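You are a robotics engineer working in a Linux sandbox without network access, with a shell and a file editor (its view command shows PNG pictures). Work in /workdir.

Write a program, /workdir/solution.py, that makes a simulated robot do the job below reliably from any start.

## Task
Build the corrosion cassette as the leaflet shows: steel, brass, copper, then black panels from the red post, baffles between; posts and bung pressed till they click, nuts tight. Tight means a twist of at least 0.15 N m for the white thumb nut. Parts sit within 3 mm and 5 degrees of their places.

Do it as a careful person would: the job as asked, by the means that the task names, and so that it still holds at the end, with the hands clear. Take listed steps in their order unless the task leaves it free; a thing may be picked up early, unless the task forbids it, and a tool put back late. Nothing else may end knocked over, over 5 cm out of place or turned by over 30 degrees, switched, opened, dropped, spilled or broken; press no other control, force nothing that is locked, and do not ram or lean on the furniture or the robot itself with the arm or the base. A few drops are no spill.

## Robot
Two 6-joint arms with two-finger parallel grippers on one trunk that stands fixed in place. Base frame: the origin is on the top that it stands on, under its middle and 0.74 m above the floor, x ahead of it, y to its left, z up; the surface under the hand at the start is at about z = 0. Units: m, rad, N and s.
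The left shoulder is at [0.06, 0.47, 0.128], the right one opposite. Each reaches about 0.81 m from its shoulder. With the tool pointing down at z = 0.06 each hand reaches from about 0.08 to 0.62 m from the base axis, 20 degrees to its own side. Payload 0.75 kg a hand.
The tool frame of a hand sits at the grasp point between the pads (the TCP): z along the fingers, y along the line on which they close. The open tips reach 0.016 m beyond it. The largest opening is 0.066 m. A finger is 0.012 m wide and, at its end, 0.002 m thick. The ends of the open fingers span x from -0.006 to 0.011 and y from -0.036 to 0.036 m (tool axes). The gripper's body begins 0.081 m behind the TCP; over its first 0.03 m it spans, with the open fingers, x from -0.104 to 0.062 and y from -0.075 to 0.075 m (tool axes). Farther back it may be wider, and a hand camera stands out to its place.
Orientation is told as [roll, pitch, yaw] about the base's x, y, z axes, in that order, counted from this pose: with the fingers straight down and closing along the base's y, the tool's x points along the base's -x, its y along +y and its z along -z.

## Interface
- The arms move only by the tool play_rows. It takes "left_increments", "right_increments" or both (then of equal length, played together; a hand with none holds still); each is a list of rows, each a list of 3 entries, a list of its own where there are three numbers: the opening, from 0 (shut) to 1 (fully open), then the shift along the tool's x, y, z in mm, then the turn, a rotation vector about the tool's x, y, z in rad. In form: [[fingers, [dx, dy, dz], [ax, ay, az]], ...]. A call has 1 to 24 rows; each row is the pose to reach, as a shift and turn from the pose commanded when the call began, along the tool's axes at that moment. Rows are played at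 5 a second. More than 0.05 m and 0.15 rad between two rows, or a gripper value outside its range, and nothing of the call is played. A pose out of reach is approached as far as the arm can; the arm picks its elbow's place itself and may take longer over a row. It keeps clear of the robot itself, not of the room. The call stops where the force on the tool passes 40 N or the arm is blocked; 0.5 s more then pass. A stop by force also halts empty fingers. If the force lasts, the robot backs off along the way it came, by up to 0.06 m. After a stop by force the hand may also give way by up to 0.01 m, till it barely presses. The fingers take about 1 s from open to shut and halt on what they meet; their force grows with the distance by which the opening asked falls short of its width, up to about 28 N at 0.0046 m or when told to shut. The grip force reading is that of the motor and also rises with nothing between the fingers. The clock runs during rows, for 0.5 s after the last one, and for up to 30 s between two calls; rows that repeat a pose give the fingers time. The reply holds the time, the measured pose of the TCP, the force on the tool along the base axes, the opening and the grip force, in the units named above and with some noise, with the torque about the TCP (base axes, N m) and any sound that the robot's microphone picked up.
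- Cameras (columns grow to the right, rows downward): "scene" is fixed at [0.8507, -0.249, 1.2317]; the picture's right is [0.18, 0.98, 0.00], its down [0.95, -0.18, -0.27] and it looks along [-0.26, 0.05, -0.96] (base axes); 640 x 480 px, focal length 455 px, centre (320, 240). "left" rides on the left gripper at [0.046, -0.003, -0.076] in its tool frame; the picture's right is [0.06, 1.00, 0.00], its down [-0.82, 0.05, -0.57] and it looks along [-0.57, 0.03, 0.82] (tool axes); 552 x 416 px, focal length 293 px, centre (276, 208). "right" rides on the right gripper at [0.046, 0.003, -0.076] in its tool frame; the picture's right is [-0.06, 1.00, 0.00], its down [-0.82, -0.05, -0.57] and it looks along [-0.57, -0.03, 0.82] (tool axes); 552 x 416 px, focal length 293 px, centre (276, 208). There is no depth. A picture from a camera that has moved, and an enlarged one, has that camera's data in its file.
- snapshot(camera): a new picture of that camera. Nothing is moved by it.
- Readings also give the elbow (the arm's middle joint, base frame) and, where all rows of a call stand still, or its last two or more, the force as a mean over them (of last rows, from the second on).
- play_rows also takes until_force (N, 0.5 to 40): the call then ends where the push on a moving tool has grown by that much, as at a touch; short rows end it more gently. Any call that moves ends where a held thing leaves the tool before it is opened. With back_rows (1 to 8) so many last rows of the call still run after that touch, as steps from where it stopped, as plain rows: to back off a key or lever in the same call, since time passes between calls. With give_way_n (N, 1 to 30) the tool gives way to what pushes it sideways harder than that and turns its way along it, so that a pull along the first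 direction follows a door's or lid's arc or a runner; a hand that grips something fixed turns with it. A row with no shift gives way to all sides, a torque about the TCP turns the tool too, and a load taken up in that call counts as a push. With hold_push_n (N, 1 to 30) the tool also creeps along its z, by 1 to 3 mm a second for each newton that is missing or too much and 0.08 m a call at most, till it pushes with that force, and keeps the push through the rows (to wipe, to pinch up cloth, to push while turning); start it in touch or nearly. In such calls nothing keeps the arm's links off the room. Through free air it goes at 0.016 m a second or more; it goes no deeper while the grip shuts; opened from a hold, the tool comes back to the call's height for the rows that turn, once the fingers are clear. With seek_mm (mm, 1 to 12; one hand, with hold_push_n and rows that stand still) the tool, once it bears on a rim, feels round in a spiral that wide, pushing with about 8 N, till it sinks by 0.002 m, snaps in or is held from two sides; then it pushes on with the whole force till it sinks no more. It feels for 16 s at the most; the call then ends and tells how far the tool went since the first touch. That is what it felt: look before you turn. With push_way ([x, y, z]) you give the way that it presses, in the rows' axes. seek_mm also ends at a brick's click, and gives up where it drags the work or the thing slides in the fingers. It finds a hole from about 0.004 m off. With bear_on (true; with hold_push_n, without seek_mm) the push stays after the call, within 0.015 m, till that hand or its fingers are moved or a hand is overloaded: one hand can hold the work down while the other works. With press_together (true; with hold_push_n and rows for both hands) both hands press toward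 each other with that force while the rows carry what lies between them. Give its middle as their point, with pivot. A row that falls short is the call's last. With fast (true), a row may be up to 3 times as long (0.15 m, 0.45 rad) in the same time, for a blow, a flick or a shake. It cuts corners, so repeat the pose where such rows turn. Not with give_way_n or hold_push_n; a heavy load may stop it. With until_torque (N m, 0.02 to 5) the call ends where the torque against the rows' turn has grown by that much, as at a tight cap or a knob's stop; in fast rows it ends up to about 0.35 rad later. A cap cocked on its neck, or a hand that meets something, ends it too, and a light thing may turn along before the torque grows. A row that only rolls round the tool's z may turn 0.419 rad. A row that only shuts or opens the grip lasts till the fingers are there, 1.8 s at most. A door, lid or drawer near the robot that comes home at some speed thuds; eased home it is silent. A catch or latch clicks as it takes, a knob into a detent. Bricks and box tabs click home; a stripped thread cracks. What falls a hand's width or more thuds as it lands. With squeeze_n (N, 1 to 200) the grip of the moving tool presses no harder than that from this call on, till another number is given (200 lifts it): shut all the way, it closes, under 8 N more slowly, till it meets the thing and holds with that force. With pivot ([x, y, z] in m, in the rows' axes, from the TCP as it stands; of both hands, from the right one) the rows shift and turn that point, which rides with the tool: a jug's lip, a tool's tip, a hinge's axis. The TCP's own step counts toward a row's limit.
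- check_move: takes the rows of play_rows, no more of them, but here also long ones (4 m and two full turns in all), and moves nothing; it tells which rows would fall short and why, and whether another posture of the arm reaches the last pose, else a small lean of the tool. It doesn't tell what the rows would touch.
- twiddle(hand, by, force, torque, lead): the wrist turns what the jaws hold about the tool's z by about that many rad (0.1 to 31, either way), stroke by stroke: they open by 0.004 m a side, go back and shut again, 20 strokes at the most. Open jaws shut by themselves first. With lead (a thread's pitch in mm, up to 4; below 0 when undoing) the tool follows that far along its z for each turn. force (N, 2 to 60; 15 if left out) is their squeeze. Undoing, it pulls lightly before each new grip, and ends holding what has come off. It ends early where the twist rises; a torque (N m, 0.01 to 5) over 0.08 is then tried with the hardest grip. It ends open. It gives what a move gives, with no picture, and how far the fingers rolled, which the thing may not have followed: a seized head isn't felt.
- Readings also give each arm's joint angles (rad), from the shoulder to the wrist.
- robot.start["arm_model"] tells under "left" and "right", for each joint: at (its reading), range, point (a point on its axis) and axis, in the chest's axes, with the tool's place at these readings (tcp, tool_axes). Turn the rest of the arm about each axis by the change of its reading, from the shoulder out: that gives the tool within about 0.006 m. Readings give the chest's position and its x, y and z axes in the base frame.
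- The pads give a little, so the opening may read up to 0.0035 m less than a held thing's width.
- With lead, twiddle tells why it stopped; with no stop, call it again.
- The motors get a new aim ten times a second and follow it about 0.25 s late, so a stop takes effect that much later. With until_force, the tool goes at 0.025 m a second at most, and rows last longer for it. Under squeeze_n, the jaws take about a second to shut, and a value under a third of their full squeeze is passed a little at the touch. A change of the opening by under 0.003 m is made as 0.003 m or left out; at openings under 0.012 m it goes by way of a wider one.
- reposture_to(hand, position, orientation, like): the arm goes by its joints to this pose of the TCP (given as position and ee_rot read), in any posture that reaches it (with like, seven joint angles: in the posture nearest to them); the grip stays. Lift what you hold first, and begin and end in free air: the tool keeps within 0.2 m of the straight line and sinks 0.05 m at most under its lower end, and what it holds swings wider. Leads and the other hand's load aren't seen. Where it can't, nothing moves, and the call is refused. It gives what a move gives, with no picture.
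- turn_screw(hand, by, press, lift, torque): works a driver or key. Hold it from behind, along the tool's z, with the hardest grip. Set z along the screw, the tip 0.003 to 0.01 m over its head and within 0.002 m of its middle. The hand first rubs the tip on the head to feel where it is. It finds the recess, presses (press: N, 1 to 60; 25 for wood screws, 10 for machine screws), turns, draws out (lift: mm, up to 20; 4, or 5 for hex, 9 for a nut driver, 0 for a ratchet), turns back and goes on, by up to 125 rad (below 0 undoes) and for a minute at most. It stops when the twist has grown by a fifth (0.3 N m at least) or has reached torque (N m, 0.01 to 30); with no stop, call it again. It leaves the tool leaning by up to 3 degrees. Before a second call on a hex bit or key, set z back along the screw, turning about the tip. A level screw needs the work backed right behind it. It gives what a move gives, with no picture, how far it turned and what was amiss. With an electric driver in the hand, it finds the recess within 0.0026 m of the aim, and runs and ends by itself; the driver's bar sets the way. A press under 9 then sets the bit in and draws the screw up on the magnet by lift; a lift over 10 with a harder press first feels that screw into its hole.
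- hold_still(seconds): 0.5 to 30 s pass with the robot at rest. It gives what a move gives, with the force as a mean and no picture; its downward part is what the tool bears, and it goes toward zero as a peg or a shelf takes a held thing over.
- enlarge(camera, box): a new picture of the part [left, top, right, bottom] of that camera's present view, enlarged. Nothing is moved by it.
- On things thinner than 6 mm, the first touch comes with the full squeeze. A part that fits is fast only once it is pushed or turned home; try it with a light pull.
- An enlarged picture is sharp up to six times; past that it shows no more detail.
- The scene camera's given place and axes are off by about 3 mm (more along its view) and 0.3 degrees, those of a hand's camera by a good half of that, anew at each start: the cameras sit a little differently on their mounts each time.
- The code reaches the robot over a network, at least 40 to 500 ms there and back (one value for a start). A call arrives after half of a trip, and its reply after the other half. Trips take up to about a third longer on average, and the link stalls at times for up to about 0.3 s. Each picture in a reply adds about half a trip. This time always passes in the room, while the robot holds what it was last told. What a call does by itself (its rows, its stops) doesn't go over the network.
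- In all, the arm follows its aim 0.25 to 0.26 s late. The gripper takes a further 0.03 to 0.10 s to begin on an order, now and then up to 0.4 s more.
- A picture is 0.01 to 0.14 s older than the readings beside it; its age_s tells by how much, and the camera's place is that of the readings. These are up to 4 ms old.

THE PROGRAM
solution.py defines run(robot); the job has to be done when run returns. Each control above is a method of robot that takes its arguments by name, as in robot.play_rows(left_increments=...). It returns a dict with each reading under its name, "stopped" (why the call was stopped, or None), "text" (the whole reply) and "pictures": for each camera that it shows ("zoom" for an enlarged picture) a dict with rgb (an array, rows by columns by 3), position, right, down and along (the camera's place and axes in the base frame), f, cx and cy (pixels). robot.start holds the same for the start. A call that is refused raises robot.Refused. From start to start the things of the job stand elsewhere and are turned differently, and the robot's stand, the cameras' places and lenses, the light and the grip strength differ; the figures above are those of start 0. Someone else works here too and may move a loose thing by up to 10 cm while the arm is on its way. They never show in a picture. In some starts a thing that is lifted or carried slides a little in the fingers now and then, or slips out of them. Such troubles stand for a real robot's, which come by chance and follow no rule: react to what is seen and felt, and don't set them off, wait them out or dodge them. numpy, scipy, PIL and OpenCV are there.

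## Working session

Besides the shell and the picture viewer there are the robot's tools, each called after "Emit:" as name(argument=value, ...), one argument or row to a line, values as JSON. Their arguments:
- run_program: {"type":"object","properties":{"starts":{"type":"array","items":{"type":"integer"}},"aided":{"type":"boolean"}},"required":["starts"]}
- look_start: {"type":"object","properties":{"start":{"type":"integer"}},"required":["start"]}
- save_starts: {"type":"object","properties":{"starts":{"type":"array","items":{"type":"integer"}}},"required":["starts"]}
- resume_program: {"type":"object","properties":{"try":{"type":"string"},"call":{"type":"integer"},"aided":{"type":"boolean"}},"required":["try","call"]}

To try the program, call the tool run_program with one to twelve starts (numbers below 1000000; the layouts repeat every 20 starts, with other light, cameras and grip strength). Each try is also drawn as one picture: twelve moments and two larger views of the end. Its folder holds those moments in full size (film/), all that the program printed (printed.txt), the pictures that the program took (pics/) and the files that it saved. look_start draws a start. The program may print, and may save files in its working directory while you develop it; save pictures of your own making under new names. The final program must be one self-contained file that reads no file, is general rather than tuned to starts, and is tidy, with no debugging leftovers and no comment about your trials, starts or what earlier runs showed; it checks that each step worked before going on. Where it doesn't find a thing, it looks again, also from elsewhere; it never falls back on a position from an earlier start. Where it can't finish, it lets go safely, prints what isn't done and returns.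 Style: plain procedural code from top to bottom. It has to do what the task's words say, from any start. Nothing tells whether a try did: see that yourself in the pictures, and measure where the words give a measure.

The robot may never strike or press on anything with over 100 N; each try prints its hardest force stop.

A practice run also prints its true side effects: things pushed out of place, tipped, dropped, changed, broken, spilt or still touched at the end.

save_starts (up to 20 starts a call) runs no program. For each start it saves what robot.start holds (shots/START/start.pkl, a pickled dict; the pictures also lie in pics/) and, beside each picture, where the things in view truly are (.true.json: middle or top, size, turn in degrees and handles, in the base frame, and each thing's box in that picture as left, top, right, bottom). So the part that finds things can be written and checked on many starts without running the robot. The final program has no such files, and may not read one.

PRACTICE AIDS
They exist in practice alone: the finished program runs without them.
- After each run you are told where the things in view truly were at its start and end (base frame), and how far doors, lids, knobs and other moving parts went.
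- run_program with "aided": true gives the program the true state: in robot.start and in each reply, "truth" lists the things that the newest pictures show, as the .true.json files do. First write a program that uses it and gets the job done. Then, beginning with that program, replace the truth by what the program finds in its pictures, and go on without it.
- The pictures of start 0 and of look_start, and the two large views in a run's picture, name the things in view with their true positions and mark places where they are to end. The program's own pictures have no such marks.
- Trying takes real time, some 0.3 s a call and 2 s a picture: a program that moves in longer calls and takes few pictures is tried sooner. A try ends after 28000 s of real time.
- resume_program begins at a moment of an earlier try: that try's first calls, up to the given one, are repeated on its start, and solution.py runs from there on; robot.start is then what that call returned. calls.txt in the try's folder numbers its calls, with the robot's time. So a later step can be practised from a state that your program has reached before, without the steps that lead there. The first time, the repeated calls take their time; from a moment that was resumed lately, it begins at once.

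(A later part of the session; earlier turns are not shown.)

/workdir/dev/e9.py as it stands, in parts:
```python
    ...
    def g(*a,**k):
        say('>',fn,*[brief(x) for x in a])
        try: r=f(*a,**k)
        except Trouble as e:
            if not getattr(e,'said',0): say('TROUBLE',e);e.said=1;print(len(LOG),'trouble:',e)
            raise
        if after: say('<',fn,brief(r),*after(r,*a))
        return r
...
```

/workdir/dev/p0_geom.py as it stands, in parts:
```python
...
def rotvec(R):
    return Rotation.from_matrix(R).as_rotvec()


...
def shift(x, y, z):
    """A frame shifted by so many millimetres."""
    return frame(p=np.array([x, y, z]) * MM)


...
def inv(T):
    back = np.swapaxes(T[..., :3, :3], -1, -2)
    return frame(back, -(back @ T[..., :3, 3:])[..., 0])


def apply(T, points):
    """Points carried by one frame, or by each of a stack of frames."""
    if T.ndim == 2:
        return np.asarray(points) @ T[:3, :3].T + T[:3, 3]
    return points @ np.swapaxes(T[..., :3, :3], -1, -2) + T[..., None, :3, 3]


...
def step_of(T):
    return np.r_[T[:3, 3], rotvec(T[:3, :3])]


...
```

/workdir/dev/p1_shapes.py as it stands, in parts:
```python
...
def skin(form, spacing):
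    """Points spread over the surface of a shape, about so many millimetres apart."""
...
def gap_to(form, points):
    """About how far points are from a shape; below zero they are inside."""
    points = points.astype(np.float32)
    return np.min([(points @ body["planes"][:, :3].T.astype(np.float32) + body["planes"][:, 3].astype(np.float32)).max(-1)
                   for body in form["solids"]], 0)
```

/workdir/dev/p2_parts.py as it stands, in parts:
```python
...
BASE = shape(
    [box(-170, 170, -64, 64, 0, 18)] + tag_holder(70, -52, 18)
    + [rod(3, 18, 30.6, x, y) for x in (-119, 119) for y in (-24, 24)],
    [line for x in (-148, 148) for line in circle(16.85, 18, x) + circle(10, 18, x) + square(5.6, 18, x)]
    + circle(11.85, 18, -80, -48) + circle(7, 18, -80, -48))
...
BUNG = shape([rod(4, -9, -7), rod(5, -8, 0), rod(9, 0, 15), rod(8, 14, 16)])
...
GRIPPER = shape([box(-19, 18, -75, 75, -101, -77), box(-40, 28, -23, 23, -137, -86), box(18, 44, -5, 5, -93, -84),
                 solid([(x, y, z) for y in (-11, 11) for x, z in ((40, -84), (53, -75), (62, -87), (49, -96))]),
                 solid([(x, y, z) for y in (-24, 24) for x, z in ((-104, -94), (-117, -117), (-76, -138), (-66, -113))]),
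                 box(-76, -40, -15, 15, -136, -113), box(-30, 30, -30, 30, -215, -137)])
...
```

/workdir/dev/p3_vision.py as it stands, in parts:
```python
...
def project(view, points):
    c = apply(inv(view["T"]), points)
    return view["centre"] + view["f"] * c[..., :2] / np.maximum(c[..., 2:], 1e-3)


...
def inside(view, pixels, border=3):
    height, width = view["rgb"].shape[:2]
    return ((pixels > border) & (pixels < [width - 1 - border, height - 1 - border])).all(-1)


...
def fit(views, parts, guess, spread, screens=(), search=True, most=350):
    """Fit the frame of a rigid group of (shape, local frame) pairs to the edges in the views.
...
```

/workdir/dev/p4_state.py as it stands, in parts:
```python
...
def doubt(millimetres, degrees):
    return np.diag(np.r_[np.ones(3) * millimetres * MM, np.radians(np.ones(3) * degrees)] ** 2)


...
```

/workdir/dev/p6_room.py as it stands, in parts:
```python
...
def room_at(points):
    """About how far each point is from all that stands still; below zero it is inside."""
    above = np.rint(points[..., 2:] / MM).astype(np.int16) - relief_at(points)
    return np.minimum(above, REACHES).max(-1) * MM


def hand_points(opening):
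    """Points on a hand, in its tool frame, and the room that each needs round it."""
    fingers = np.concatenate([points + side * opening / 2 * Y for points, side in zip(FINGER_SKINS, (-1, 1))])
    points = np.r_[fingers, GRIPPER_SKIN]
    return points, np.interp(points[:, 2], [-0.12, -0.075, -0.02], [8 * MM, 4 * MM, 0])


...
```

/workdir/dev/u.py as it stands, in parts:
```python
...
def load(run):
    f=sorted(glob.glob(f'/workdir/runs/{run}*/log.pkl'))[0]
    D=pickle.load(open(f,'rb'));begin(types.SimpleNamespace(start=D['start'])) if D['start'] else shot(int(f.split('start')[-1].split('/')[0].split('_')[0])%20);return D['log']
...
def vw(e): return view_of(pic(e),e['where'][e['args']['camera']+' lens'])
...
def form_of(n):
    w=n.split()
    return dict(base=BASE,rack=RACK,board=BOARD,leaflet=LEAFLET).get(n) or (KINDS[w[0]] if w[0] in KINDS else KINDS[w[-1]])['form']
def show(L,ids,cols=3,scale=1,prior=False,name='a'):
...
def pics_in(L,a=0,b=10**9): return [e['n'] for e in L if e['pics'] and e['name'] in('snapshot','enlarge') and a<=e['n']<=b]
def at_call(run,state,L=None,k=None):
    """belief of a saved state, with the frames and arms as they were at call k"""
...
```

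View /workdir/pics/a.png

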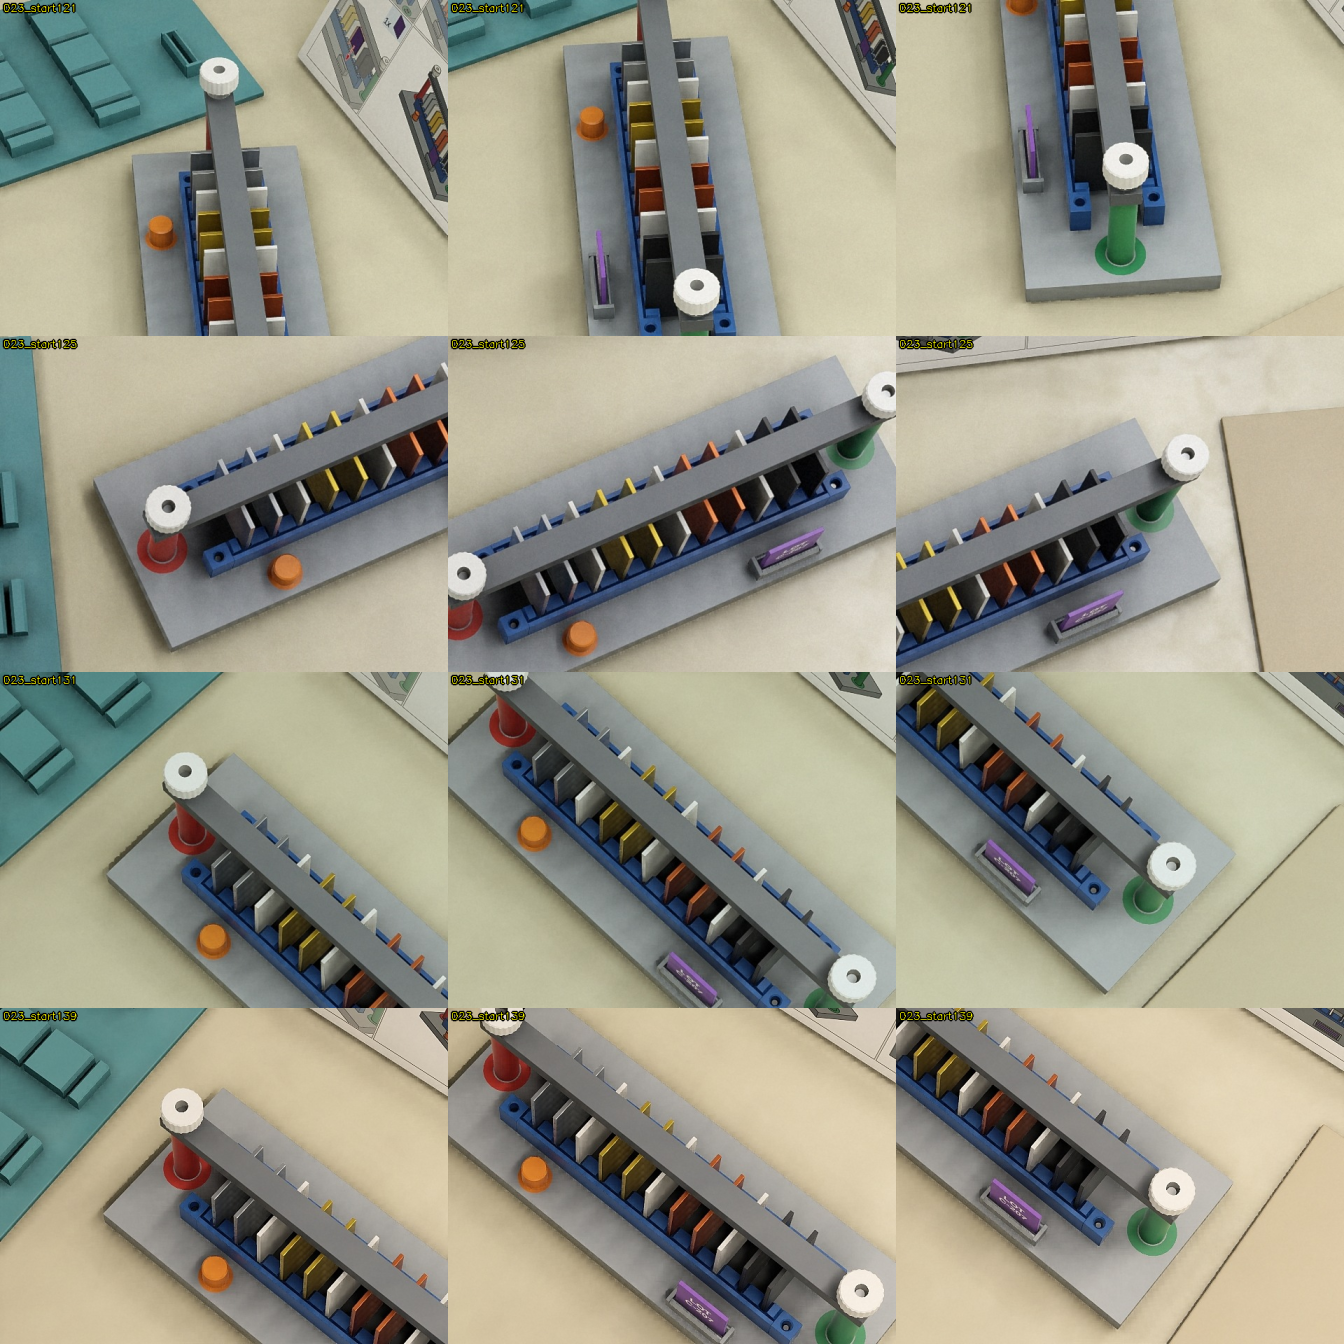

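```bash
cd /workdir/runs; sed -n '/STEP 0/,/STEP 1 /p' 023_start139/log.txt | cut -c1-140
```

```text
[45] STEP 0 orange bung t 108.5 real 123
[45] > close_in left bung  0.02
[48]   fit left bung True 0.92 190 [0.9, -2.0, 4.5] [0.4, -0.0, 0.1]
[48] > rule_out_lookalikes bung 
[48] < rule_out_lookalikes None [460.0, 472.0, 7.0] [-0.94, -0.34, -0.0] -70
[55] STOP stopped in row 5 (left hand): the force on the tool passed its limit at 40 N (the readings are from after the stop); the commanded
[59] < close_in True tilt 31 bend 2.11 w 16.5 [-5.0, 0.2, 0.8]
[61]   fit left bung True 0.94 158 [-0.9, 0.7, 1.0] [-0.1, -0.1, -0.5]
[61] > set_down bung 
[65]   fit left bung True 0.93 161 [1.5, -0.0, -2.3] [0.1, 0.1, 0.3]
[71]   fit left bung True 0.9 197 [0.2, -0.5, -0.3] [0.3, 0.1, 0.0]
[71] > close_in left bung  0.02
[73]   fit left bung True 0.85 197 [-0.2, -0.2, 0.1] [0.1, -0.1, -0.0]
[73] > rule_out_lookalikes bung 
[73] < rule_out_lookalikes None [371.0, -1.0, 7.0] [0.35, 0.94, -0.0] 160
[76] < close_in True tilt 30 bend 1.17 w 16.5 [-1.0, 0.2, -0.3]
[78]   fit left bung True 0.88 165 [0.9, 0.4, -0.5] [1.0, 0.0, 0.3]
[78] > insert bung 
[82]   fit right base True 1.0 228 [0.7, -1.9, 0.0] [0.1, -0.3, -0.1]
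[82]   fit right bung True 0.98 137 [-0.4, 3.2, -2.3] [-1.2, -0.3, 0.2]
[83]   fit left base True 0.95 350 [-1.7, 2.4, 2.3] [0.2, 0.1, -0.2]
[83]   fit left bung True 0.83 136 [-1.8, -1.4, 0.2] [0.4, -0.2, -0.1]
[90]   fit right base True 0.99 168 [-0.1, -0.0, 0.4] [0.3, 0.1, -0.1]
[90]   fit right bung True 0.93 175 [-0.6, -0.4, 0.6] [0.1, 0.1, -0.0]
[91]   fit left base True 0.86 350 [-0.9, 0.5, -0.0] [-0.3, 0.4, -0.0]
[91]   fit left bung True 0.89 131 [-0.1, -0.6, 0.2] [0.1, -0.0, -0.0]
[91] > lower bung  
[99]   fit right base True 1.0 146 [0.1, 0.1, -0.1] [0.3, 0.1, -0.1]
[99]   fit right bung True 0.98 149 [-0.5, -0.5, 0.0] [-2.0, -0.1, -0.1]
[100]   fit left base True 0.95 350 [-0.2, 1.0, 0.0] [-0.2, 0.2, 0.1]
[100]   fit left bung True 0.92 112 [0.1, -0.0, 0.1] [-0.7, -0.2, 0.1]
[100] > bear_down left  range(8, 33, 4)
[106] STOP stopped in row 5 (left hand): the force on the tool passed its limit at 40 N (the readings are from after the stop); the commande
[107] < bear_down None 0
[108]   fit right base True 1.0 119 [0.5, -0.4, 0.2] [0.2, 0.0, -0.0]
[108]   fit right bung True 0.99 145 [0.2, -1.2, 1.1] [-5.2, -0.1, 0.0]
[109]   fit left base True 0.94 268 [-0.7, 0.5, 0.3] [-0.1, -0.0, -0.1]
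[109]   fit left bung True 0.95 110 [0.2, 0.3, -0.1] [-0.8, -0.1, 0.1]
[109] < lower True [-0.2, 1.1, 2.9] 7.3 tilt 59 bend 0.77
[112]   fit right base True 0.99 192 [0.2, 0.6, -0.2] [0.3, 0.1, 0.3]
[112]   fit right bung True 0.94 181 [0.2, 0.5, -1.2] [-0.3, -0.5, 0.0]
[113]   fit left base True 0.96 350 [-0.8, 0.0, 0.4] [0.2, -0.2, -0.0]
[113]   fit left bung True 0.91 153 [0.1, 0.7, 0.6] [-0.6, 0.1, 0.0]
[113] < insert None [-0.2, 1.2, 2.5] 8.1
[113] > close_in right bung  0.02
[117]   fit right base True 0.93 231 [0.8, -0.9, 0.6] [0.3, 0.4, -0.4]
[117]   fit right bung True 0.95 167 [-0.4, -0.1, 0.5] [0.3, -0.3, 0.0]
[124] < close_in True tilt 47 bend 1.08 w 16.5 [-1.5, 0.2, -0.5]
[126]   fit right bung True 0.76 170 [-0.4, 0.2, -0.1] [1.5, -0.7, 0.7]
[126] > insert bung 
[130]   STRAY from 0.38
[130]   fit left base True 0.93 350 [2.0, 6.2, 7.4] [-0.1, 1.8, -0.3]
[130]   fit left bung True 0.94 68 [-1.6, 1.4, -2.2] [0.7, 2.7, 0.0]
[131]   STRAY from 0.65
[131]   fit right base True 0.9 192 [-1.3, -2.2, -3.2] [-3.7, -1.7, -1.4]
[131]   fit right bung True 0.93 108 [0.3, 0.1, 1.5] [-0.3, -1.9, -0.1]
[138]   STRAY from 0.31
[138]   fit left base True 0.82 350 [-16.1, 7.2, -8.1] [-5.2, 1.1, 1.4]
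[138]   fit left bung True 0.74 132 [0.3, 0.6, 0.2] [0.2, 0.7, 0.1]
[139]   fit right base False 0.11 303 [1.7, -0.9, 0.7] [-0.3, -0.1, -0.1]
[139]   fit right bung True 0.76 146 [-0.4, -0.3, 0.1] [-0.3, -0.4, -0.1]
[140]   STRAY from 0.49
[140]   fit scene base True 0.92 350 [8.4, 2.8, -11.5] [0.6, -0.0, -0.2]
[140]   fit scene bung True 0.95 99 [-0.7, -1.2, 0.5] [-0.1, -0.0, -0.0]
[140] > lower bung  
[148]   STRAY from 0.39
[148]   fit left base True 0.94 350 [-5.1, -1.0, 7.8] [8.7, -0.7, -2.4]
[148]   fit left bung False 0.64 131 [1.0, 0.5, 0.1] [0.4, 0.7, 0.2]
[149]   fit right base False 0.11 319 [0.6, 0.6, 0.8] [-0.3, -0.3, -0.1]
[149]   fit right bung True 0.73 142 [0.8, -0.1, -0.7] [-0.5, -0.5, -0.3]
[150]   STRAY from 0.49
[150]   fit scene base True 0.97 350 [6.7, -0.5, 0.5] [0.1, -0.2, 0.0]
[150]   fit scene bung True 0.92 99 [-0.4, -0.3, 0.2] [-0.0, 0.4, -0.0]
[150] > bear_down right  range(8, 33, 4)
[158] < bear_down None 0
[159]   STRAY from 0.69
[159]   fit left base True 0.94 350 [0.3, -2.6, 5.5] [-1.7, -0.7, -0.4]
[159]   fit left bung True 0.87 105 [0.6, 1.1, 1.1] [0.8, 0.9, 0.4]
[160]   fit right base True 0.88 208 [2.6, 0.1, 3.3] [1.6, 0.2, -0.1]
[160]   fit right bung True 0.87 98 [0.5, -0.2, -0.0] [-0.3, -1.5, -0.2]
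[160] < lower True [-1.5, 0.7, 3.4] 8.3 tilt 52 bend 1.27
[163]   fit left base True 0.87 350 [-1.4, 0.1, -2.0] [-0.6, 0.3, 0.1]
[163]   STRAY from 0.29
[163]   fit left bung True 0.87 155 [-4.2, 0.2, -10.5] [0.3, 1.8, -0.0]
[164]   fit right base True 0.94 227 [-0.0, 0.1, 0.3] [0.7, 0.1, 0.5]
[164]   fit right bung True 0.92 163 [-0.2, -0.5, -0.2] [-0.3, -0.0, -0.0]
[164] < insert None [-1.3, 0.6, 3.5] 7.5
[164] > push_home bung range(12, 37, 4)
[166]   fit right base True 0.99 246 [0.2, -0.2, 0.3] [0.2, 0.1, 0.0]
[166]   fit right bung True 0.96 186 [-0.0, -0.2, 0.3] [-0.1, -0.3, -0.0]
[174] > bear_down right  range(12, 37, 4)
[180] STOP stopped in row 4 (right hand): the force on the tool passed its limit at 40 N (the readings are from after the stop); the command
[181] < bear_down None 0
[185]   fit right base True 0.98 243 [0.3, 0.1, 0.2] [0.2, 0.1, -0.1]
[185]   fit right bung True 0.94 185 [-0.1, -0.2, -1.2] [0.2, 0.1, -0.0]
[185] < push_home None [-1.2, 0.3, 2.3] 7.5
[185] > push_home bung range(12, 37, 4)
[188]   fit right base True 0.96 174 [0.5, 0.3, -0.2] [0.2, 0.2, 0.0]
[188]   fit right bung True 0.98 161 [0.1, -0.1, 0.0] [0.0, 0.3, -0.0]
[196] > bear_down right  range(12, 37, 4)
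[203] STOP stopped in row 4 (right hand): the force on the tool passed its limit at 44 N (the readings are from after the stop); the command
[204] SOUND ['heard: snap']
[204] < bear_down None 1
[208]   fit right base True 0.98 172 [0.1, 0.0, -0.0] [0.2, -0.0, 0.0]
[208]   fit right bung True 1.0 135 [0.2, -1.5, -1.3] [2.4, 0.2, -0.0]
[209]   fit scene base True 0.97 350 [-0.3, 0.4, -1.7] [-0.0, -0.1, -0.1]
[209]   fit scene bung True 0.92 128 [-0.1, 0.5, 0.2] [1.7, 0.1, -0.0]
[209] < push_home None [-0.8, -0.9, 1.2] 6.6
[209] STEP 1 blue rail t 357.8 real 430
```

```bash
cd /workdir/dev; cat > t30.py <<'E'
exec(open('u.py').read())
run,a,b,h=sys.argv[1],int(sys.argv[2]),int(sys.argv[3]),sys.argv[4]
L=load(run)
ref=sys.argv[5] if len(sys.argv)>5 else None
T0=None
for e in L[a:b]:
    if e['name']!='play_rows': continue
    r=e['last'];T=e['where'][h];B=e['where'][ref] if ref else np.eye(4);T=inv(B)@T
    if T0 is None: T0=T
    rows=e['args'].get(h+'_increments')
    print(e['n'],len(rows) if rows else '-', 'tip',np.round((T@shift(3,0,16))[:3,3]*1e3,1),'rot',np.round(np.degrees(rotvec(T[:3,:3]@T0[:3,:3].T)),1),'F',np.round(B[:3,:3].T@r[h+'_wrist_force'],1),'M',np.round(B[:3,:3].T@r[h+'_wrist_torque'],2),'w',r[h+'_width'],'cmd',np.round(rows[-1][1],1) if rows else '',(e['r'].get('stopped') or '')[:20],e['r'].get('heard') or '')
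E
python3 t30.py 023_start139 45 62 left; python3 t30.py 023_start139 88 112 left base;  python3 t30.py 023_start139 168 206 right base
```

```text
45 24 tip [398.6 529.7  78.2] rot [0. 0. 0.] F [ 0.8 -0.5  5.2] M [0.07 0.24 0.08] w 0.054 cmd [ -77.1 -106.7  102.5]  
46 11 tip [430.8 464.6  43.7] rot [ 16.6   4.8 -48.7] F [1.  0.1 4.2] M [0.05 0.17 0.2 ] w 0.054 cmd [-65.5  39.9  24.4]  
48 3 tip [443.3 464.5  33.8] rot [ 15.6   2.5 -46.2] F [-2.1  0.4 13.8] M [-1.    0.61  0.16] w 0.0311 cmd [-4.2  1.3 16.8]  
49 2 tip [443.9 464.3  33.8] rot [ 15.8   2.4 -46.6] F [-1.4  0.6 16.6] M [-1.71  0.57 -0.03] w 0.0311 cmd [-4.6 -0.8  1.7]  
50 2 tip [443.4 464.7  33.5] rot [ 15.7   2.5 -46.3] F [-1.6  1.7 18. ] M [-1.99  0.46 -0.13] w 0.0311 cmd [-2.6 -0.8  1.1]  
51 2 tip [444.8 465.   34.5] rot [ 16.3   2.3 -46.6] F [ 0.2 -0.8 24. ] M [-1.93  0.92  0.18] w 0.0311 cmd [-1.8 -0.4  0.9]  
52 2 tip [443.8 464.4  34. ] rot [ 16.    2.5 -46.4] F [-0.3  1.5 23. ] M [-2.55  0.74 -0.26] w 0.0311 cmd [-2.8 -0.3  0.9]  
53 2 tip [442.5 464.5  33.3] rot [ 15.7   2.7 -45.9] F [-3.4 -0.3 22.4] M [-2.53  0.63 -0.22] w 0.0311 cmd [-1.2 -2.2  1.1]  
54 5 tip [467.4 464.7  30.4] rot [ 14.9  -1.3 -43. ] F [ 3.7 -0.3 -1.8] M [-0.27 -0.11 -0.25] w 0.0311 cmd [ 9.8  4.  26.8] stopped in row 5 (le 
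55 4 tip [453.2 465.5   7.3] rot [ 15.7   3.2 -47.5] F [-3.7 -0.4 11. ] M [-0.85  0.6  -0.05] w 0.0311 cmd [-31.6 -14.7  18.5]  
56 2 tip [459.3 472.6   9.2] rot [ 17.2   3.5 -47.8] F [-7.1  0.4 10.3] M [-1.01  0.53  0.01] w 0.0311 cmd [10.1 -2.7  1.7]  
57 2 tip [457.2 471.8   7.5] rot [ 16.2   3.1 -46.9] F [ 6.7 -0.3 14.6] M [-1.41  0.97  0.07] w 0.0311 cmd [-13.2   1.5   1. ]  
58 3 tip [456.7 471.6   7.3] rot [ 16.1   3.1 -46.8] F [ 4.2  0.  13.6] M [-1.41  0.7   0.08] w 0.0165 cmd [0 0 0]  
59 7 tip [452.  472.7  35. ] rot [ 17.1   4.8 -49.8] F [ 0.   0.3 -9.1] M [-0.09 -0.24 -0.17] w 0.0165 cmd [ 36.   -2.9 -39.4]  
61 24 tip [490.8 307.4 132.5] rot [-41.3 -12.4  37.3] F [-9.6  5.2 -1.8] M [-0.03 -0.23 -0.06] w 0.0165 cmd [ 43.3 166.2 -84.9]  
88 2 tip [-82.1 -48.6  39.6] rot [0. 0. 0.] F [-15.7 -19.1  -8.4] M [ 0.02 -0.14 -0.17] w 0.0165 cmd [-1.   0.7 -0.4]  
91 2 tip [-79.9 -50.2  33.9] rot [ 0.2 -0.4  0.2] F [-0.1 -1.2  5.4] M [ 0.07 -0.12 -0.21] w 0.0165 cmd [28.4 -0.1 11.7]  
92 2 tip [-83.2 -47.6  36.6] rot [-0.1 -0.1 -0.2] F [-7.9 -9.8 -8.5] M [-0.03 -0.05  0.04] w 0.0165 cmd [-31.1  -2.3 -11.4]  
93 2 tip [-79.4 -50.4  36.8] rot [ 0.5 -0.1  0.3] F [ 5.2  6.2 -1.4] M [-0.12  0.08  0.25] w 0.0165 cmd [14.7  4.4  3.5]  
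94 2 tip [-82.2 -49.8  37. ] rot [-0.1 -0.1 -0.1] F [12.4 15.6  4. ] M [-0.07  0.05  0.23] w 0.0165 cmd [ 6.4 -4.8  7.4]  
95 2 tip [-82.3 -49.8  37.2] rot [0.2 0.1 0.2] F [-13.9 -18.6  -8.5] M [ 0.19  0.01 -0.21] w 0.0165 cmd [-15.9   2.2 -11.7]  
96 2 tip [-81.8 -49.5  37. ] rot [0.3 0.  0.2] F [-14.  -15.9  -8.4] M [-0.07 -0.04  0.03] w 0.0165 cmd [ 1.   2.3 -1. ]  
97 5 tip [-80.8 -49.7  31.6] rot [0.5 0.1 0.3] F [11.1 10.4 10.6] M [-0.01 -0.23  0.06] w 0.0165 cmd [33.  -5.5 16.8]  
100 5 tip [-80.7 -49.9  30.1] rot [ 0.4 -0.3  0.2] F [-5.5 -3.7 10.2] M [-0.12  0.18 -0.07] w 0.0165 cmd [20.4 -4.3  5. ]  
101 5 tip [-80.4 -49.5  28.6] rot [ 0.6 -0.4  0.3] F [-6.5 -5.8 13. ] M [-0.23  0.4   0.24] w 0.0165 cmd [11.3 -2.   4.1]  
102 5 tip [-80.  -49.3  28.1] rot [ 0.1 -0.7 -0.2] F [-5.3 -6.4 18.9] M [ 0.05  0.39 -0.16] w 0.0165 cmd [12.1  0.6  3. ]  
103 5 tip [-79.7 -49.5  27.8] rot [ 0.  -0.6 -0.2] F [-11.5 -14.   21. ] M [-0.2   0.33 -0.05] w 0.0165 cmd [10.6 -4.1  5. ]  
104 5 tip [-79.6 -49.4  26.9] rot [ 0.1 -0.8 -0. ] F [-3.5 -1.6 25.9] M [-0.15  0.65  0.3 ] w 0.0165 cmd [11.3 -1.6  4. ]  
105 5 tip [-79.3 -49.3  26.7] rot [-0.1 -1.  -0.2] F [ 6.8 11.1  0.1] M [-0.19  0.07  0.3 ] w 0.0165 cmd [11.  -2.4  4.4] stopped in row 5 (le 
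106 5 tip [-79.4 -49.2  26.7] rot [-0.5 -1.1 -0.2] F [-15.9 -19.8 -10.8] M [ 0.12 -0.1  -0.24] w 0.0165 cmd [-17.2   3.4  -6.9]  
109 3 tip [-79.5 -49.2  27.3] rot [-0.1 -1.   0.1] F [ -8.5 -11.2  -7.6] M [ 0.04 -0.11 -0.23] w 0.0235 cmd [0 0 0]  
110 6 tip [-42.1 -37.1  46.6] rot [ 0.2 -1.1 -0.1] F [-13.3 -16.3  -7.6] M [-0.17 -0.1   0.19] w 0.0235 cmd [ 10.4  -2.3 -44.6]  
168 2 tip [-78.6 -45.3  43.6] rot [0. 0. 0.] F [ 3.  -2.8 -2.2] M [-0.07 -0.17  0.1 ] w 0.0 cmd [-6.6 -0.3 -8.1]  
169 2 tip [-78.9 -45.2  43.6] rot [-0.   0.1 -0.1] F [ 2.5 -3.1 -1.1] M [-0.01 -0.27  0.11] w 0.0 cmd [-0.2 -1.9  0.9]  
170 2 tip [-78.9 -45.1  43.6] rot [-0.   0.1 -0. ] F [ 3.1 -3.2 -1.1] M [-0.   -0.2   0.08] w 0.0 cmd [ 0.   0.6 -0. ]  
171 2 tip [-78.9 -45.1  43.6] rot [-0.   0.1 -0. ] F [ 4.9 -3.3 -1.3] M [ 0.04 -0.11 -0.  ] w 0.0 cmd [ 0.  -0.  -0.1]  
172 3 tip [-79.1 -45.1  43.6] rot [-0.   0.1 -0. ] F [ 4.6 -3.5 -0.4] M [ 0.   -0.09  0.01] w 0.0 cmd [0 0 0]  
173 5 tip [-78.1 -46.7  40.4] rot [-0.7 -0.2 -0. ] F [ 3.3 -0.7  9.7] M [ 0.21  0.24 -0.18] w 0.0 cmd [13.4 -0.1 14.9]  
174 5 tip [-78.2 -46.5  39.9] rot [-0.4 -0.6 -0.4] F [ 5.7 -4.4 18. ] M [ 0.15  0.26 -0.14] w 0.0 cmd [19.  -2.4 12.2]  
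175 5 tip [-78.4 -46.   39.9] rot [-0.3 -0.6 -0.4] F [ 3.3 -2.6 22.9] M [ 0.04  0.08 -0.05] w 0.0 cmd [8.3 0.4 5. ]  
176 5 tip [-78.8 -45.8  39.2] rot [-0.  -0.7 -0.7] F [-5.3  2.9 27.4] M [-0.14 -0.32  0.18] w 0.0 cmd [ 7.6 -1.   5.5]  
177 5 tip [-79.  -45.4  39. ] rot [ 0.1 -0.7 -0.8] F [ 2.2 -1.7 29.5] M [-0.03 -0.04 -0.02] w 0.0 cmd [ 7.6 -1.1  5.5]  
178 5 tip [-79.1 -45.2  38.6] rot [ 0.2 -0.6 -0.8] F [-8.9  6.6 33. ] M [-0.31 -0.23  0.22] w 0.0 cmd [ 7.5 -1.1  5.6]  
179 5 tip [-79.6 -45.4  39.4] rot [ 0.3 -0.7 -0.9] F [-4.   2.6 -0.3] M [ 0.02 -0.09  0.06] w 0.0003 cmd [ 7.5 -1.2  5.6] stopped in row 4 (ri 
180 5 tip [-80.3 -45.3  39.2] rot [ 0.4 -0.7 -0.9] F [ 2.9 -3.1 -6. ] M [ 0.11  0.02 -0.09] w 0.0 cmd [-10.8   1.4  -9.5]  
181 3 tip [-80.2 -45.5  39.9] rot [ 0.3 -0.8 -0.9] F [ 3.  -2.9 -5.4] M [ 0.08  0.02 -0.07] w 0.0 cmd [0 0 0]  
182 6 tip [-86.8 -17.5  74. ] rot [ 0.6 -1.  -1. ] F [ 13.  -10.9  -4. ] M [-0.23 -0.21  0.18] w 0.0 cmd [  6.1  -1.9 -43. ]  
183 3 tip [-87.  -16.6  73.4] rot [ 0.7 -0.9 -0.9] F [ 8.3 -7.7 -4.1] M [-0.2  -0.17  0.2 ] w 0.0329 cmd [0 0 0]  
185 24 tip [-97.7 -24.2  69.6] rot [ 41.4 -66.3 -96.7] F [ 0.6 -0.7  4.2] M [0.1  0.21 0.07] w 0.0329 cmd [ 16.2 -23.4  20.8]  
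186 5 tip [-101.   -28.8   65.7] rot [  47.2  -72.9 -111.7] F [-0.5  0.1  3.1] M [0.13 0.12 0.05] w 0.0329 cmd [-3.6  3.5  3.1]  
188 5 tip [-79.  -46.   40.8] rot [  47.   -73.  -111.9] F [-10.4  12.   -0.8] M [-0.17 -0.24 -0.04] w 0.0 cmd [13.8 -0.7 34.1]  
189 2 tip [-78.1 -44.9  43.6] rot [  47.5  -72.9 -111.8] F [ 8.7 -9.  -6.6] M [-0.31 -0.13 -0.06] w 0.0 cmd [  8.3   4.5 -15.6]  
190 2 tip [-79.5 -45.   43. ] rot [  47.3  -73.6 -111.7] F [ 5.3 -6.   0.2] M [ 0.23  0.09 -0.03] w 0.0 cmd [-8.5 -0.9  8.9]  
191 2 tip [-80.3 -44.6  40. ] rot [  47.   -73.  -111.8] F [-9.6 11.5  0.1] M [-0.29 -0.15 -0.02] w 0.0 cmd [-2.7 -0.3  6.2]  
192 2 tip [-78.8 -44.6  42.7] rot [  47.4  -72.8 -111.8] F [-4.8  5.7 -3.8] M [-0.35 -0.15 -0.02] w 0.0 cmd [ 8.3 -0.4 -8.6]  
193 2 tip [-79.9 -45.2  40.8] rot [  47.1  -73.4 -112. ] F [ 7.7 -8.6 -0.4] M [0.27 0.2  0.03] w 0.0 cmd [-4.9 -0.6  2.3]  
194 3 tip [-79.9 -45.2  40.7] rot [  47.1  -73.4 -112. ] F [ 7.3 -8.1  0.6] M [0.29 0.15 0.03] w 0.0 cmd [0 0 0]  
195 4 tip [-80.  -45.3  39.5] rot [  47.4  -73.4 -111.3] F [0.1 0.5 9.7] M [0.2  0.26 0.06] w 0.0 cmd [-10.8  -3.2  14.1]  
196 5 tip [-82.  -46.1  38.2] rot [  47.   -73.3 -111.4] F [-0.1 -0.4 17.4] M [ 0.01 -0.1  -0.05] w 0.0 cmd [-21.  -5.  12.]  
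197 5 tip [-82.1 -46.   37.9] rot [  47.1  -73.2 -111.4] F [-3.3  2.7 22.2] M [-0.1  -0.27 -0.1 ] w 0.0 cmd [-6.9 -3.6  5.9]  
198 5 tip [-82.4 -45.8  37.4] rot [  47.   -73.1 -111.4] F [-0.2 -0.5 29.1] M [ 0.06 -0.06 -0.01] w 0.0 cmd [-7.4 -2.1  5.7]  
199 5 tip [-82.3 -45.8  37.4] rot [  47.   -73.1 -111.5] F [-5.3  5.6 27.2] M [-0.33 -0.47 -0.09] w 0.0 cmd [-7.3 -2.   5.8]  
200 5 tip [-82.3 -45.8  37.3] rot [  47.   -73.1 -111.5] F [ 0.8 -0.7 34.3] M [ 0.03 -0.23 -0.02] w 0.0 cmd [-7.3 -2.   5.8]  
201 5 tip [-82.3 -45.7  37.1] rot [  46.8  -73.  -111.4] F [ 0.9 -1.  36.6] M [-0.06 -0.36 -0.1 ] w 0.0 cmd [-7.2 -2.   5.8]  
202 5 tip [-82.  -46.1  38.7] rot [  46.7  -73.2 -111.2] F [-0.9 -0.1 -1.3] M [-0.15 -0.17 -0.09] w 0.0 cmd [-7.2 -2.1  5.8] stopped in row 4 (ri 
203 5 tip [-81.2 -47.2  40.4] rot [  46.7  -73.4 -111. ] F [-1.5  1.9 -5.1] M [-0.13 -0.18 -0.03] w 0.0 cmd [ 9.9  2.6 -9.4]  snap
204 3 tip [-81.  -47.3  41.1] rot [  46.8  -73.4 -111. ] F [-1.5  1.2 -5.5] M [-0.05 -0.13 -0.08] w 0.0 cmd [0 0 0]  
205 6 tip [-100.7  -30.8   75.7] rot [  46.7  -73.4 -110.7] F [ 10.3 -12.5  -3.4] M [-0.31 -0.18 -0.04] w 0.0 cmd [ -4.5   0.9 -43.4]  
```

```bash
cd /workdir/dev; rm -f ../pics/a.png; python3 -c "
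exec(open('u.py').read())
L=load('023_start139');show(L,[47,60,98,99,107,108,184,207,208],3,0.75)" && echo ok
```

```text
ok
```

View /workdir/pics/a.png

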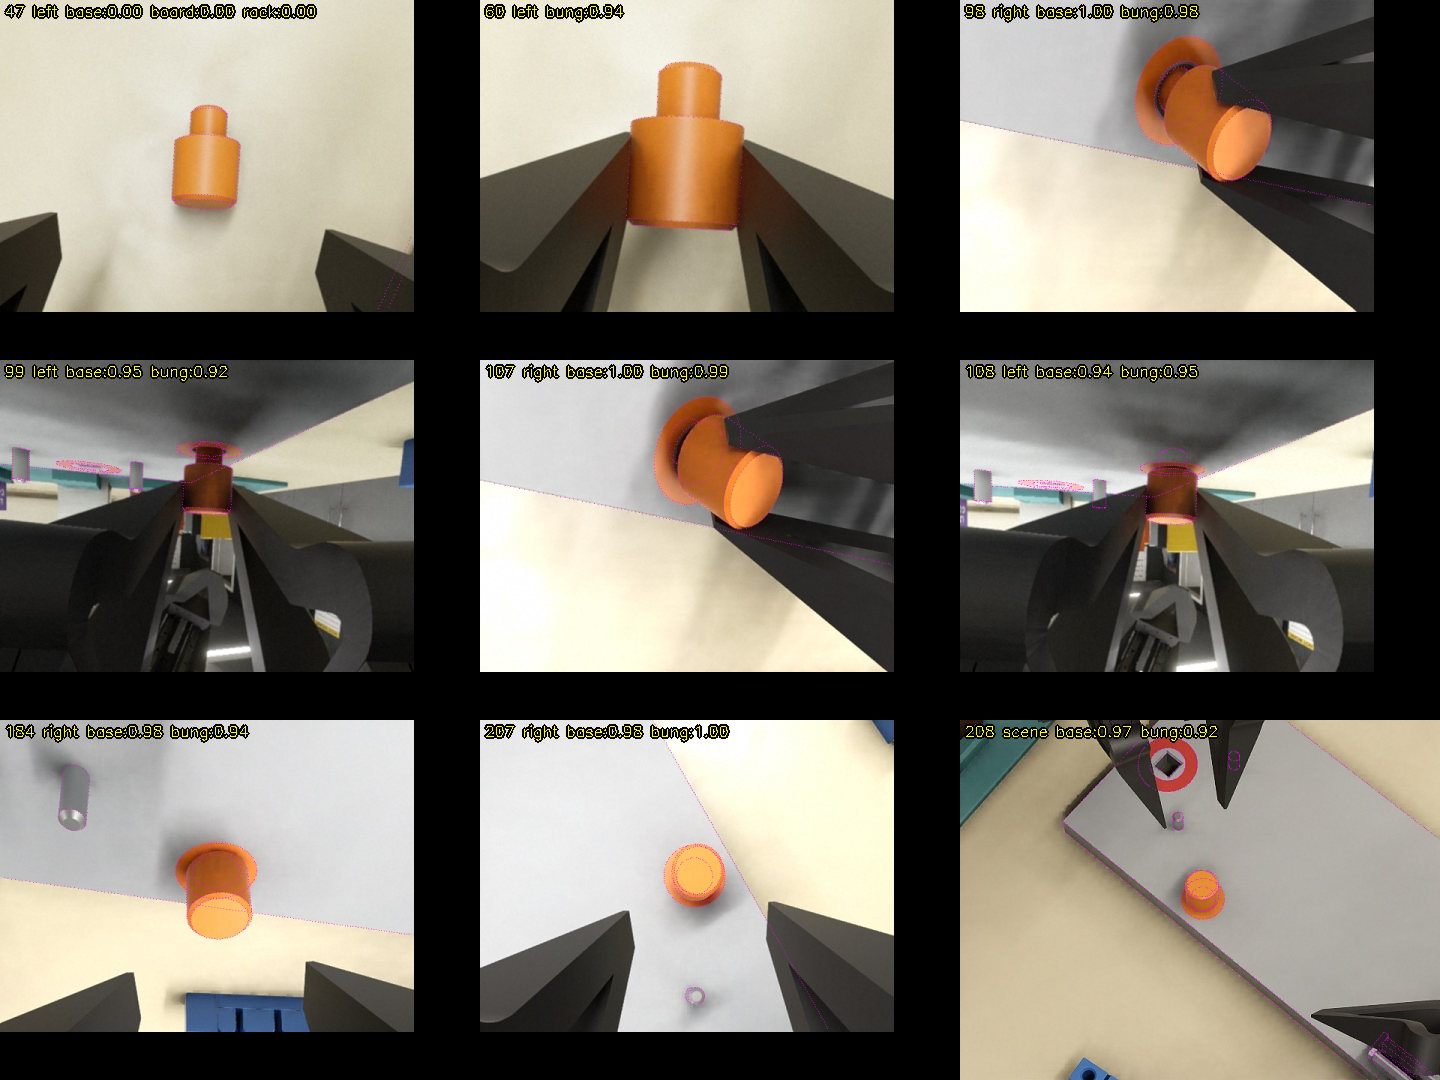

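```bash
cd /workdir/dev; cat > t31.py <<'E'
exec(open('u.py').read())
# multi-view fit of a seated part against the base, from all later pictures with a good base fit
def seated(run,form,goal,a,b=10**9,spread=doubt(1,4),L=None,most=40):
    L=L or load(run);views=[]
    for k in pics_in(L,a,b):
        e=L[k];f=[f for f in e['fits'] if f['name']=='base' and f['share']>0.9 and f['count']>150]
        if not f: continue
        v=vw(e);v['T']=inv(f[0]['rel'])
        p=project(v,apply(goal,form['corners']));d=np.linalg.norm(v['T'][:3,3]-goal[:3,3])
        if inside(v,p).all() and v['f']/d>1500:
            T,_,sh,c=fit([v],[(form,np.eye(4))],goal,spread,[(BASE,np.eye(4))])
            if sh>0.85: views.append(v)
    views=views[:most]
    if not views: return None
    T,info,sh,c=fit(views,[(form,np.eye(4))],goal,spread,[(BASE,np.eye(4))])
    s=step_of(inv(goal)@T);return len(views),round(sh,2),np.round(s[:3]*1e3,1),np.round(np.degrees(s[3:]),1)
if __name__=='__main__':
  for run,a in (('023_start121',88),('023_start125',89),('023_start131',77),('023_start139',206)):
    print(run,seated(run,BUNG,shift(-80,-48,18),a))
E
python3 t31.py; python3 -c "
exec(open('u.py').read())
L=load('023_start139');at_call('023_start139','b0_',L,49)
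for k in (46,48,53,55,57):
    T=L[k]['where']['left']
    for n in ('red post','green post','keeper'):
        p=apply(inv(T)@L[k]['where'][n],skin(form_of(n),2));g=gap_to(GRIPPER,p);print(k,n,round(g.min()*1e3,1),np.round(p[g.argmin()]*1e3),end=' | ')
    p,needs=hand_points(0.031);print('room',round((room_at(apply(T,p))-needs).min()*1e3,1))
"
```

```text
023_start121 (6, 0.86, array([-0. ,  0. ,  0.1]), array([ 0.3, -0.7, -0. ]))
023_start125 (30, 0.88, array([-0.1,  0.2,  0.2]), array([-0.6, -1. ,  0. ]))
023_start131 (24, 0.93, array([-0. ,  0.1,  0.3]), array([-1.6,  0.3,  0. ]))
023_start139 (19, 0.84, array([-0.4,  0.3,  1.5]), array([-3.2, -2.9, -0. ]))
46 red post -0.7 [-18.  74. -78.] | 46 green post 24.8 [ 27.  95. -52.] | 46 keeper 64.2 [-83. 114. -13.] | room -6.2
48 red post 5.3 [-24.  70. -91.] | 48 green post 14.9 [ 22.  90. -63.] | 48 keeper 59.1 [-78. 114. -18.] | room 4.7
53 red post 4.7 [-24.  70. -92.] | 53 green post 14.8 [ 22.  90. -64.] | 53 keeper 58.6 [-78. 114. -19.] | room 3.7
55 red post 6.5 [ -26.   69. -107.] | 55 green post 7.2 [ 14.  82. -70.] | 55 keeper 40.9 [-58. 116. -38.] | room 0.7
57 red post 11.2 [ -30.   72. -111.] | 57 green post 10.5 [  7.  85. -68.] | 57 keeper 44.9 [-64. 120. -42.] | room 2.7
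```

```bash
cd /workdir/dev; python3 t30.py 023_start121 160 190 left base | cut -c1-150; python3 t30.py 023_start121 272 300 right base| cut -c1-150; sed -n '/STEP 1 /,/STEP 2 /p' ../runs/023_start139/log.txt | cut -c1-120 | tail -52
```

```text
161 - tip [ 24.8 168.5 153.2] rot [0. 0. 0.] F [ -4.  -11.9  -2.5] M [-0.    0.08 -0.3 ] w 0.066 cmd   
164 - tip [ 24.3 168.9 153.5] rot [ 0.  -0.1  0.1] F [ -4.4 -11.9  -3.3] M [ 0.07  0.02 -0.28] w 0.066 cmd   
165 - tip [ 24.5 169.  153.6] rot [ 0.  -0.1  0.1] F [ -3.3 -10.9  -3.5] M [ 0.07  0.04 -0.3 ] w 0.066 cmd   
166 - tip [ 24.5 169.1 153.6] rot [ 0.  -0.1  0.1] F [ -2.8 -10.   -2.5] M [ 0.09  0.02 -0.3 ] w 0.066 cmd   
167 - tip [ 24.6 169.3 153.8] rot [-0.  -0.1  0.1] F [ -3.  -10.3  -2.3] M [ 0.02  0.03 -0.23] w 0.066 cmd   
170 - tip [ 24.2 169.2 154.2] rot [ 0.1 -0.1  0.2] F [-3.2 -9.5 -2.8] M [ 0.04  0.01 -0.21] w 0.066 cmd   
173 - tip [ 24.3 169.5 154.4] rot [ 0.1 -0.1  0.2] F [-2.7 -7.6 -1.7] M [ 0.01 -0.   -0.17] w 0.066 cmd   
174 - tip [ 24.3 169.5 154.5] rot [ 0.1 -0.1  0.2] F [-1.8 -7.  -3.6] M [ 0.   -0.01 -0.18] w 0.066 cmd   
175 - tip [ 24.2 169.6 154.7] rot [ 0.  -0.1  0.2] F [-1.6 -6.1 -2.2] M [-0.04  0.   -0.14] w 0.066 cmd   
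178 - tip [ 23.9 169.7 155. ] rot [-0.  -0.2  0.2] F [-2.4 -6.1 -2.8] M [ 0.02 -0.   -0.13] w 0.066 cmd   
181 - tip [ 23.8 169.9 155.7] rot [ 0.  -0.2  0.2] F [-2.2 -5.8 -3.1] M [ 0.02 -0.01 -0.1 ] w 0.066 cmd   
182 - tip [ 23.9 169.9 155.8] rot [-0.  -0.2  0.2] F [-0.8 -5.7 -1.4] M [-0.02 -0.02 -0.09] w 0.066 cmd   
183 - tip [ 23.9 170.  155.9] rot [-0.  -0.2  0.2] F [-2.8 -4.7 -2.3] M [ 0.02 -0.   -0.1 ] w 0.066 cmd   
184 - tip [ 23.9 170.  156. ] rot [-0.  -0.2  0.2] F [-2.  -4.1 -1.9] M [ 0.   -0.01 -0.1 ] w 0.066 cmd   
185 - tip [ 23.9 170.1 156.2] rot [-0.  -0.2  0.2] F [-1.2 -4.4 -1.5] M [ 0.01  0.   -0.12] w 0.066 cmd   
188 - tip [ 23.6 169.8 156.4] rot [ 0.  -0.1  0.3] F [-1.3 -3.8 -1.1] M [ 0.01  0.02 -0.07] w 0.066 cmd   
189 - tip [ 23.6 169.8 156.6] rot [-0.  -0.1  0.3] F [-1.1 -3.8 -0.7] M [ 0.   -0.   -0.08] w 0.066 cmd   
274 2 tip [-61.3  -2.7  84.7] rot [0. 0. 0.] F [-11.3   5.8  -0.1] M [ 0.18  0.11 -0.03] w 0.002 cmd [ 1.  -2.9 -1.1]  
275 2 tip [-60.7  -2.1  85.3] rot [-0.2  0.1  0.2] F [-6.2  2.3 -3.7] M [-0.01 -0.25 -0.01] w 0.002 cmd [ 0.8  0.4 -6.1]  
276 5 tip [-59.8  -2.8  78.6] rot [-0.5 -0.3  0.3] F [-0.3 -0.8  5.9] M [ 0.16  0.32 -0.09] w 0.002 cmd [-3.6  2.2 17.6]  
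279 4 tip [-59.7  -2.8  86.7] rot [-0.5 -0.3  0.2] F [ 3.1 -2.4 -8. ] M [-0.11 -0.27  0.04] w 0.002 cmd [  7.4  -2.1 -27.6]  
282 2 tip [-59.9  -2.1  86.3] rot [-0.3 -0.2  0.6] F [1.5 0.1 4.2] M [ 0.02  0.31 -0.08] w 0.002 cmd [-6.3  3.1 19. ]  
283 2 tip [-60.7  -2.5  82.9] rot [-0.3  0.1  0.1] F [-4.   2.8  1.2] M [ 0.14  0.17 -0.08] w 0.002 cmd [ 0.9 -1.3 -1. ]  
284 2 tip [-60.3  -2.4  83.2] rot [-0.3  0.1  0.3] F [ 3.  -1.5 -5.9] M [-0.01 -0.29  0.04] w 0.002 cmd [  3.9  -0.8 -15.2]  
285 2 tip [-59.9  -2.5  85.6] rot [-0.4 -0.2  0.4] F [13.2 -6.  -1.6] M [ 0.14  0.08 -0.05] w 0.002 cmd [-0.8  1.   0.7]  
286 5 tip [-59.7  -3.1  78.7] rot [-0.6 -0.2  0.4] F [-0.3  0.9  8. ] M [ 0.16  0.32 -0.12] w 0.002 cmd [-5.6  1.4 23.7]  
289 3 tip [-59.6  -2.7  87. ] rot [-0.6 -0.3  0.3] F [ 2.9 -1.3 -6.7] M [-0.05 -0.28  0.04] w 0.002 cmd [  7.8  -2.2 -27.9]  
292 2 tip [-60.3  -1.5  87.4] rot [-0.4 -0.6  0.3] F [11.1 -4.7 -2.1] M [-0.07 -0.19  0.06] w 0.002 cmd [-3.5  2.5  4. ]  
293 2 tip [-60.4  -1.1  85.3] rot [-0.2 -0.4  0.3] F [-3.6  0.2  2.6] M [-0.08  0.14  0.02] w 0.002 cmd [-4.6  0.2 13.9]  
294 5 tip [-60.8  -1.2  75.9] rot [-0.3 -0.3  0.2] F [ 1.2 -1.5  4.1] M [ 0.21  0.22 -0.1 ] w 0.002 cmd [-2.3  0.4 10.3]  
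295 5 tip [-60.   -1.3  67.9] rot [-0.4 -0.4  0.4] F [ 5.8 -1.7  8.6] M [ 0.4   0.29 -0.1 ] w 0.002 cmd [-1.   0.6  9.5]  
298 3 tip [-59.6  -1.4  67.7] rot [-0.4 -0.5  0.4] F [ 6.8 -2.2  0.8] M [ 0.03  0.27 -0.04] w 0.0099 cmd [0 0 0]  
299 6 tip [-60.5  10.4 111.8] rot [-0.7 -0.5  0.5] F [ 3.2 -1.4 -6.2] M [-0.14 -0.24  0.1 ] w 0.0099 cmd [  1.5  -2.1 -63.9]  
[221] > hand_over rail 1 
[223]   fit left rail 1 True 0.86 350 [0.4, 1.7, -0.1] [-0.1, 0.2, 0.0]
[223] > close_in right rail 1  0.01
[225]   fit right base True 0.75 350 [0.8, -1.8, 0.1] [-0.4, 0.0, 0.0]
[225]   fit right board True 0.98 176 [-0.0, -0.5, -1.2] [-0.1, 0.1, -0.1]
[225]   fit right rail 1 True 0.93 350 [3.9, -0.0, 0.5] [-0.5, -0.6, -0.2]
[229] < close_in True tilt 44 bend 1.00 w 13.5 [-0.7, -0.2, 0.1]
[232]   fit right rail 1 True 0.93 350 [0.6, -0.3, -0.1] [-0.6, -0.4, 0.1]
[232] > insert rail 1 
[235]   fit left base True 0.83 350 [-1.1, 1.0, 0.6] [0.1, 0.0, 0.0]
[235]   fit left rail 1 True 0.88 350 [0.1, 0.7, -0.2] [1.8, 0.2, -0.0]
[236]   STRAY from 0.79
[236]   fit right base True 0.87 241 [-0.4, 0.7, -0.6] [0.6, -0.6, -0.6]
[236]   fit right rail 1 True 0.93 350 [0.2, 0.4, -0.2] [-0.5, -0.2, -0.1]
[237]   fit scene base True 0.88 350 [0.4, -0.2, -0.4] [-0.5, 0.9, 0.6]
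[237]   fit scene rail 1 True 0.96 350 [0.3, -0.1, -0.2] [0.7, 0.1, -0.0]
[242]   fit left base True 0.86 350 [0.4, 0.2, 0.3] [-0.3, -0.1, 0.1]
[242]   fit left rail 1 True 0.89 350 [-0.4, -0.1, 0.2] [0.0, -0.2, -0.1]
[243]   fit right base True 0.83 192 [-0.4, -0.3, 0.0] [0.2, -0.0, 0.1]
[243]   fit right rail 1 True 0.95 350 [0.1, -0.2, 0.4] [-0.2, -0.2, 0.0]
[243] > lower rail 1  
[248]   fit left base True 0.84 350 [0.4, 0.0, -0.2] [-0.2, -0.0, 0.1]
[248]   fit left rail 1 True 0.9 350 [0.1, 0.0, -0.0] [0.0, 0.1, -0.1]
[249]   fit right base True 0.74 172 [-0.2, 0.1, 0.1] [-0.2, 0.0, 0.1]
[249]   fit right rail 1 True 0.91 350 [0.1, 0.0, 0.2] [-0.3, -0.2, 0.0]
[250] < lower False [1.0, -1.9, 22.4] 0.7 tilt 45 bend 0.90
[254]   fit left base True 0.84 350 [-0.1, -0.0, -0.0] [-0.1, 0.0, 0.0]
[254]   fit left rail 1 True 0.9 350 [-0.1, -0.1, -0.1] [0.1, 0.1, -0.0]
[255]   fit right base True 0.77 207 [-0.7, -0.4, -0.0] [0.2, 0.1, -0.0]
[255]   fit right rail 1 True 0.93 350 [-0.0, -0.4, 0.2] [-0.3, 0.0, 0.0]
[255] > lower rail 1  
[263]   fit left base True 0.85 350 [0.0, 0.1, -0.1] [-0.1, -0.1, -0.1]
[263]   fit left rail 1 True 0.88 350 [-0.7, 0.3, -0.6] [0.1, 0.4, -0.1]
[264]   fit right base True 0.88 169 [-0.2, 0.1, -0.2] [0.3, -0.1, -0.0]
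[264]   fit right rail 1 True 0.92 350 [0.7, 0.0, 0.3] [-0.7, -0.1, 0.1]
[265] < lower False [2.4, -2.9, 23.5] 1.0 tilt 45 bend 0.88
[269]   fit left base True 0.83 350 [0.1, -0.0, -0.1] [-0.0, -0.0, 0.0]
[269]   fit left rail 1 True 0.9 350 [-0.2, -0.3, -0.4] [0.4, 0.2, -0.1]
[270]   fit right base False 0.67 172 [0.1, -0.4, 0.2] [-0.2, 0.0, 0.1]
[270]   fit right rail 1 True 0.94 350 [0.4, -0.6, -0.1] [-0.4, -0.0, -0.0]
[270] > lower rail 1  
[279]   fit left base True 0.82 350 [0.1, -0.2, 0.2] [0.0, 0.0, 0.1]
[279]   fit left rail 1 True 0.89 350 [-0.4, 0.3, -0.2] [0.3, 0.6, -0.1]
[280]   fit right base True 0.72 140 [-0.3, 0.1, -0.3] [-0.1, 0.0, -0.0]
[280]   fit right rail 1 True 0.95 350 [0.4, -0.2, 0.2] [-0.6, -0.2, -0.0]
[280] < lower True [-0.1, -0.2, 0.5] 1.1 tilt 46 bend 0.92
[283]   fit left base True 0.84 350 [0.0, -0.1, 0.1] [-0.0, 0.1, 0.1]
[283]   fit left rail 1 True 0.89 350 [-0.3, 0.4, 0.2] [0.6, 0.2, 0.1]
[284]   fit right base True 0.8 233 [0.2, -0.0, 0.4] [-0.1, 0.3, -0.1]
[284]   fit right rail 1 True 0.94 350 [0.2, -0.1, 0.1] [-0.4, -0.2, 0.0]
[284] < insert None [-0.2, -0.1, 0.2] 0.7
[284] STEP 2 blue rail t 463.8 real 567
```

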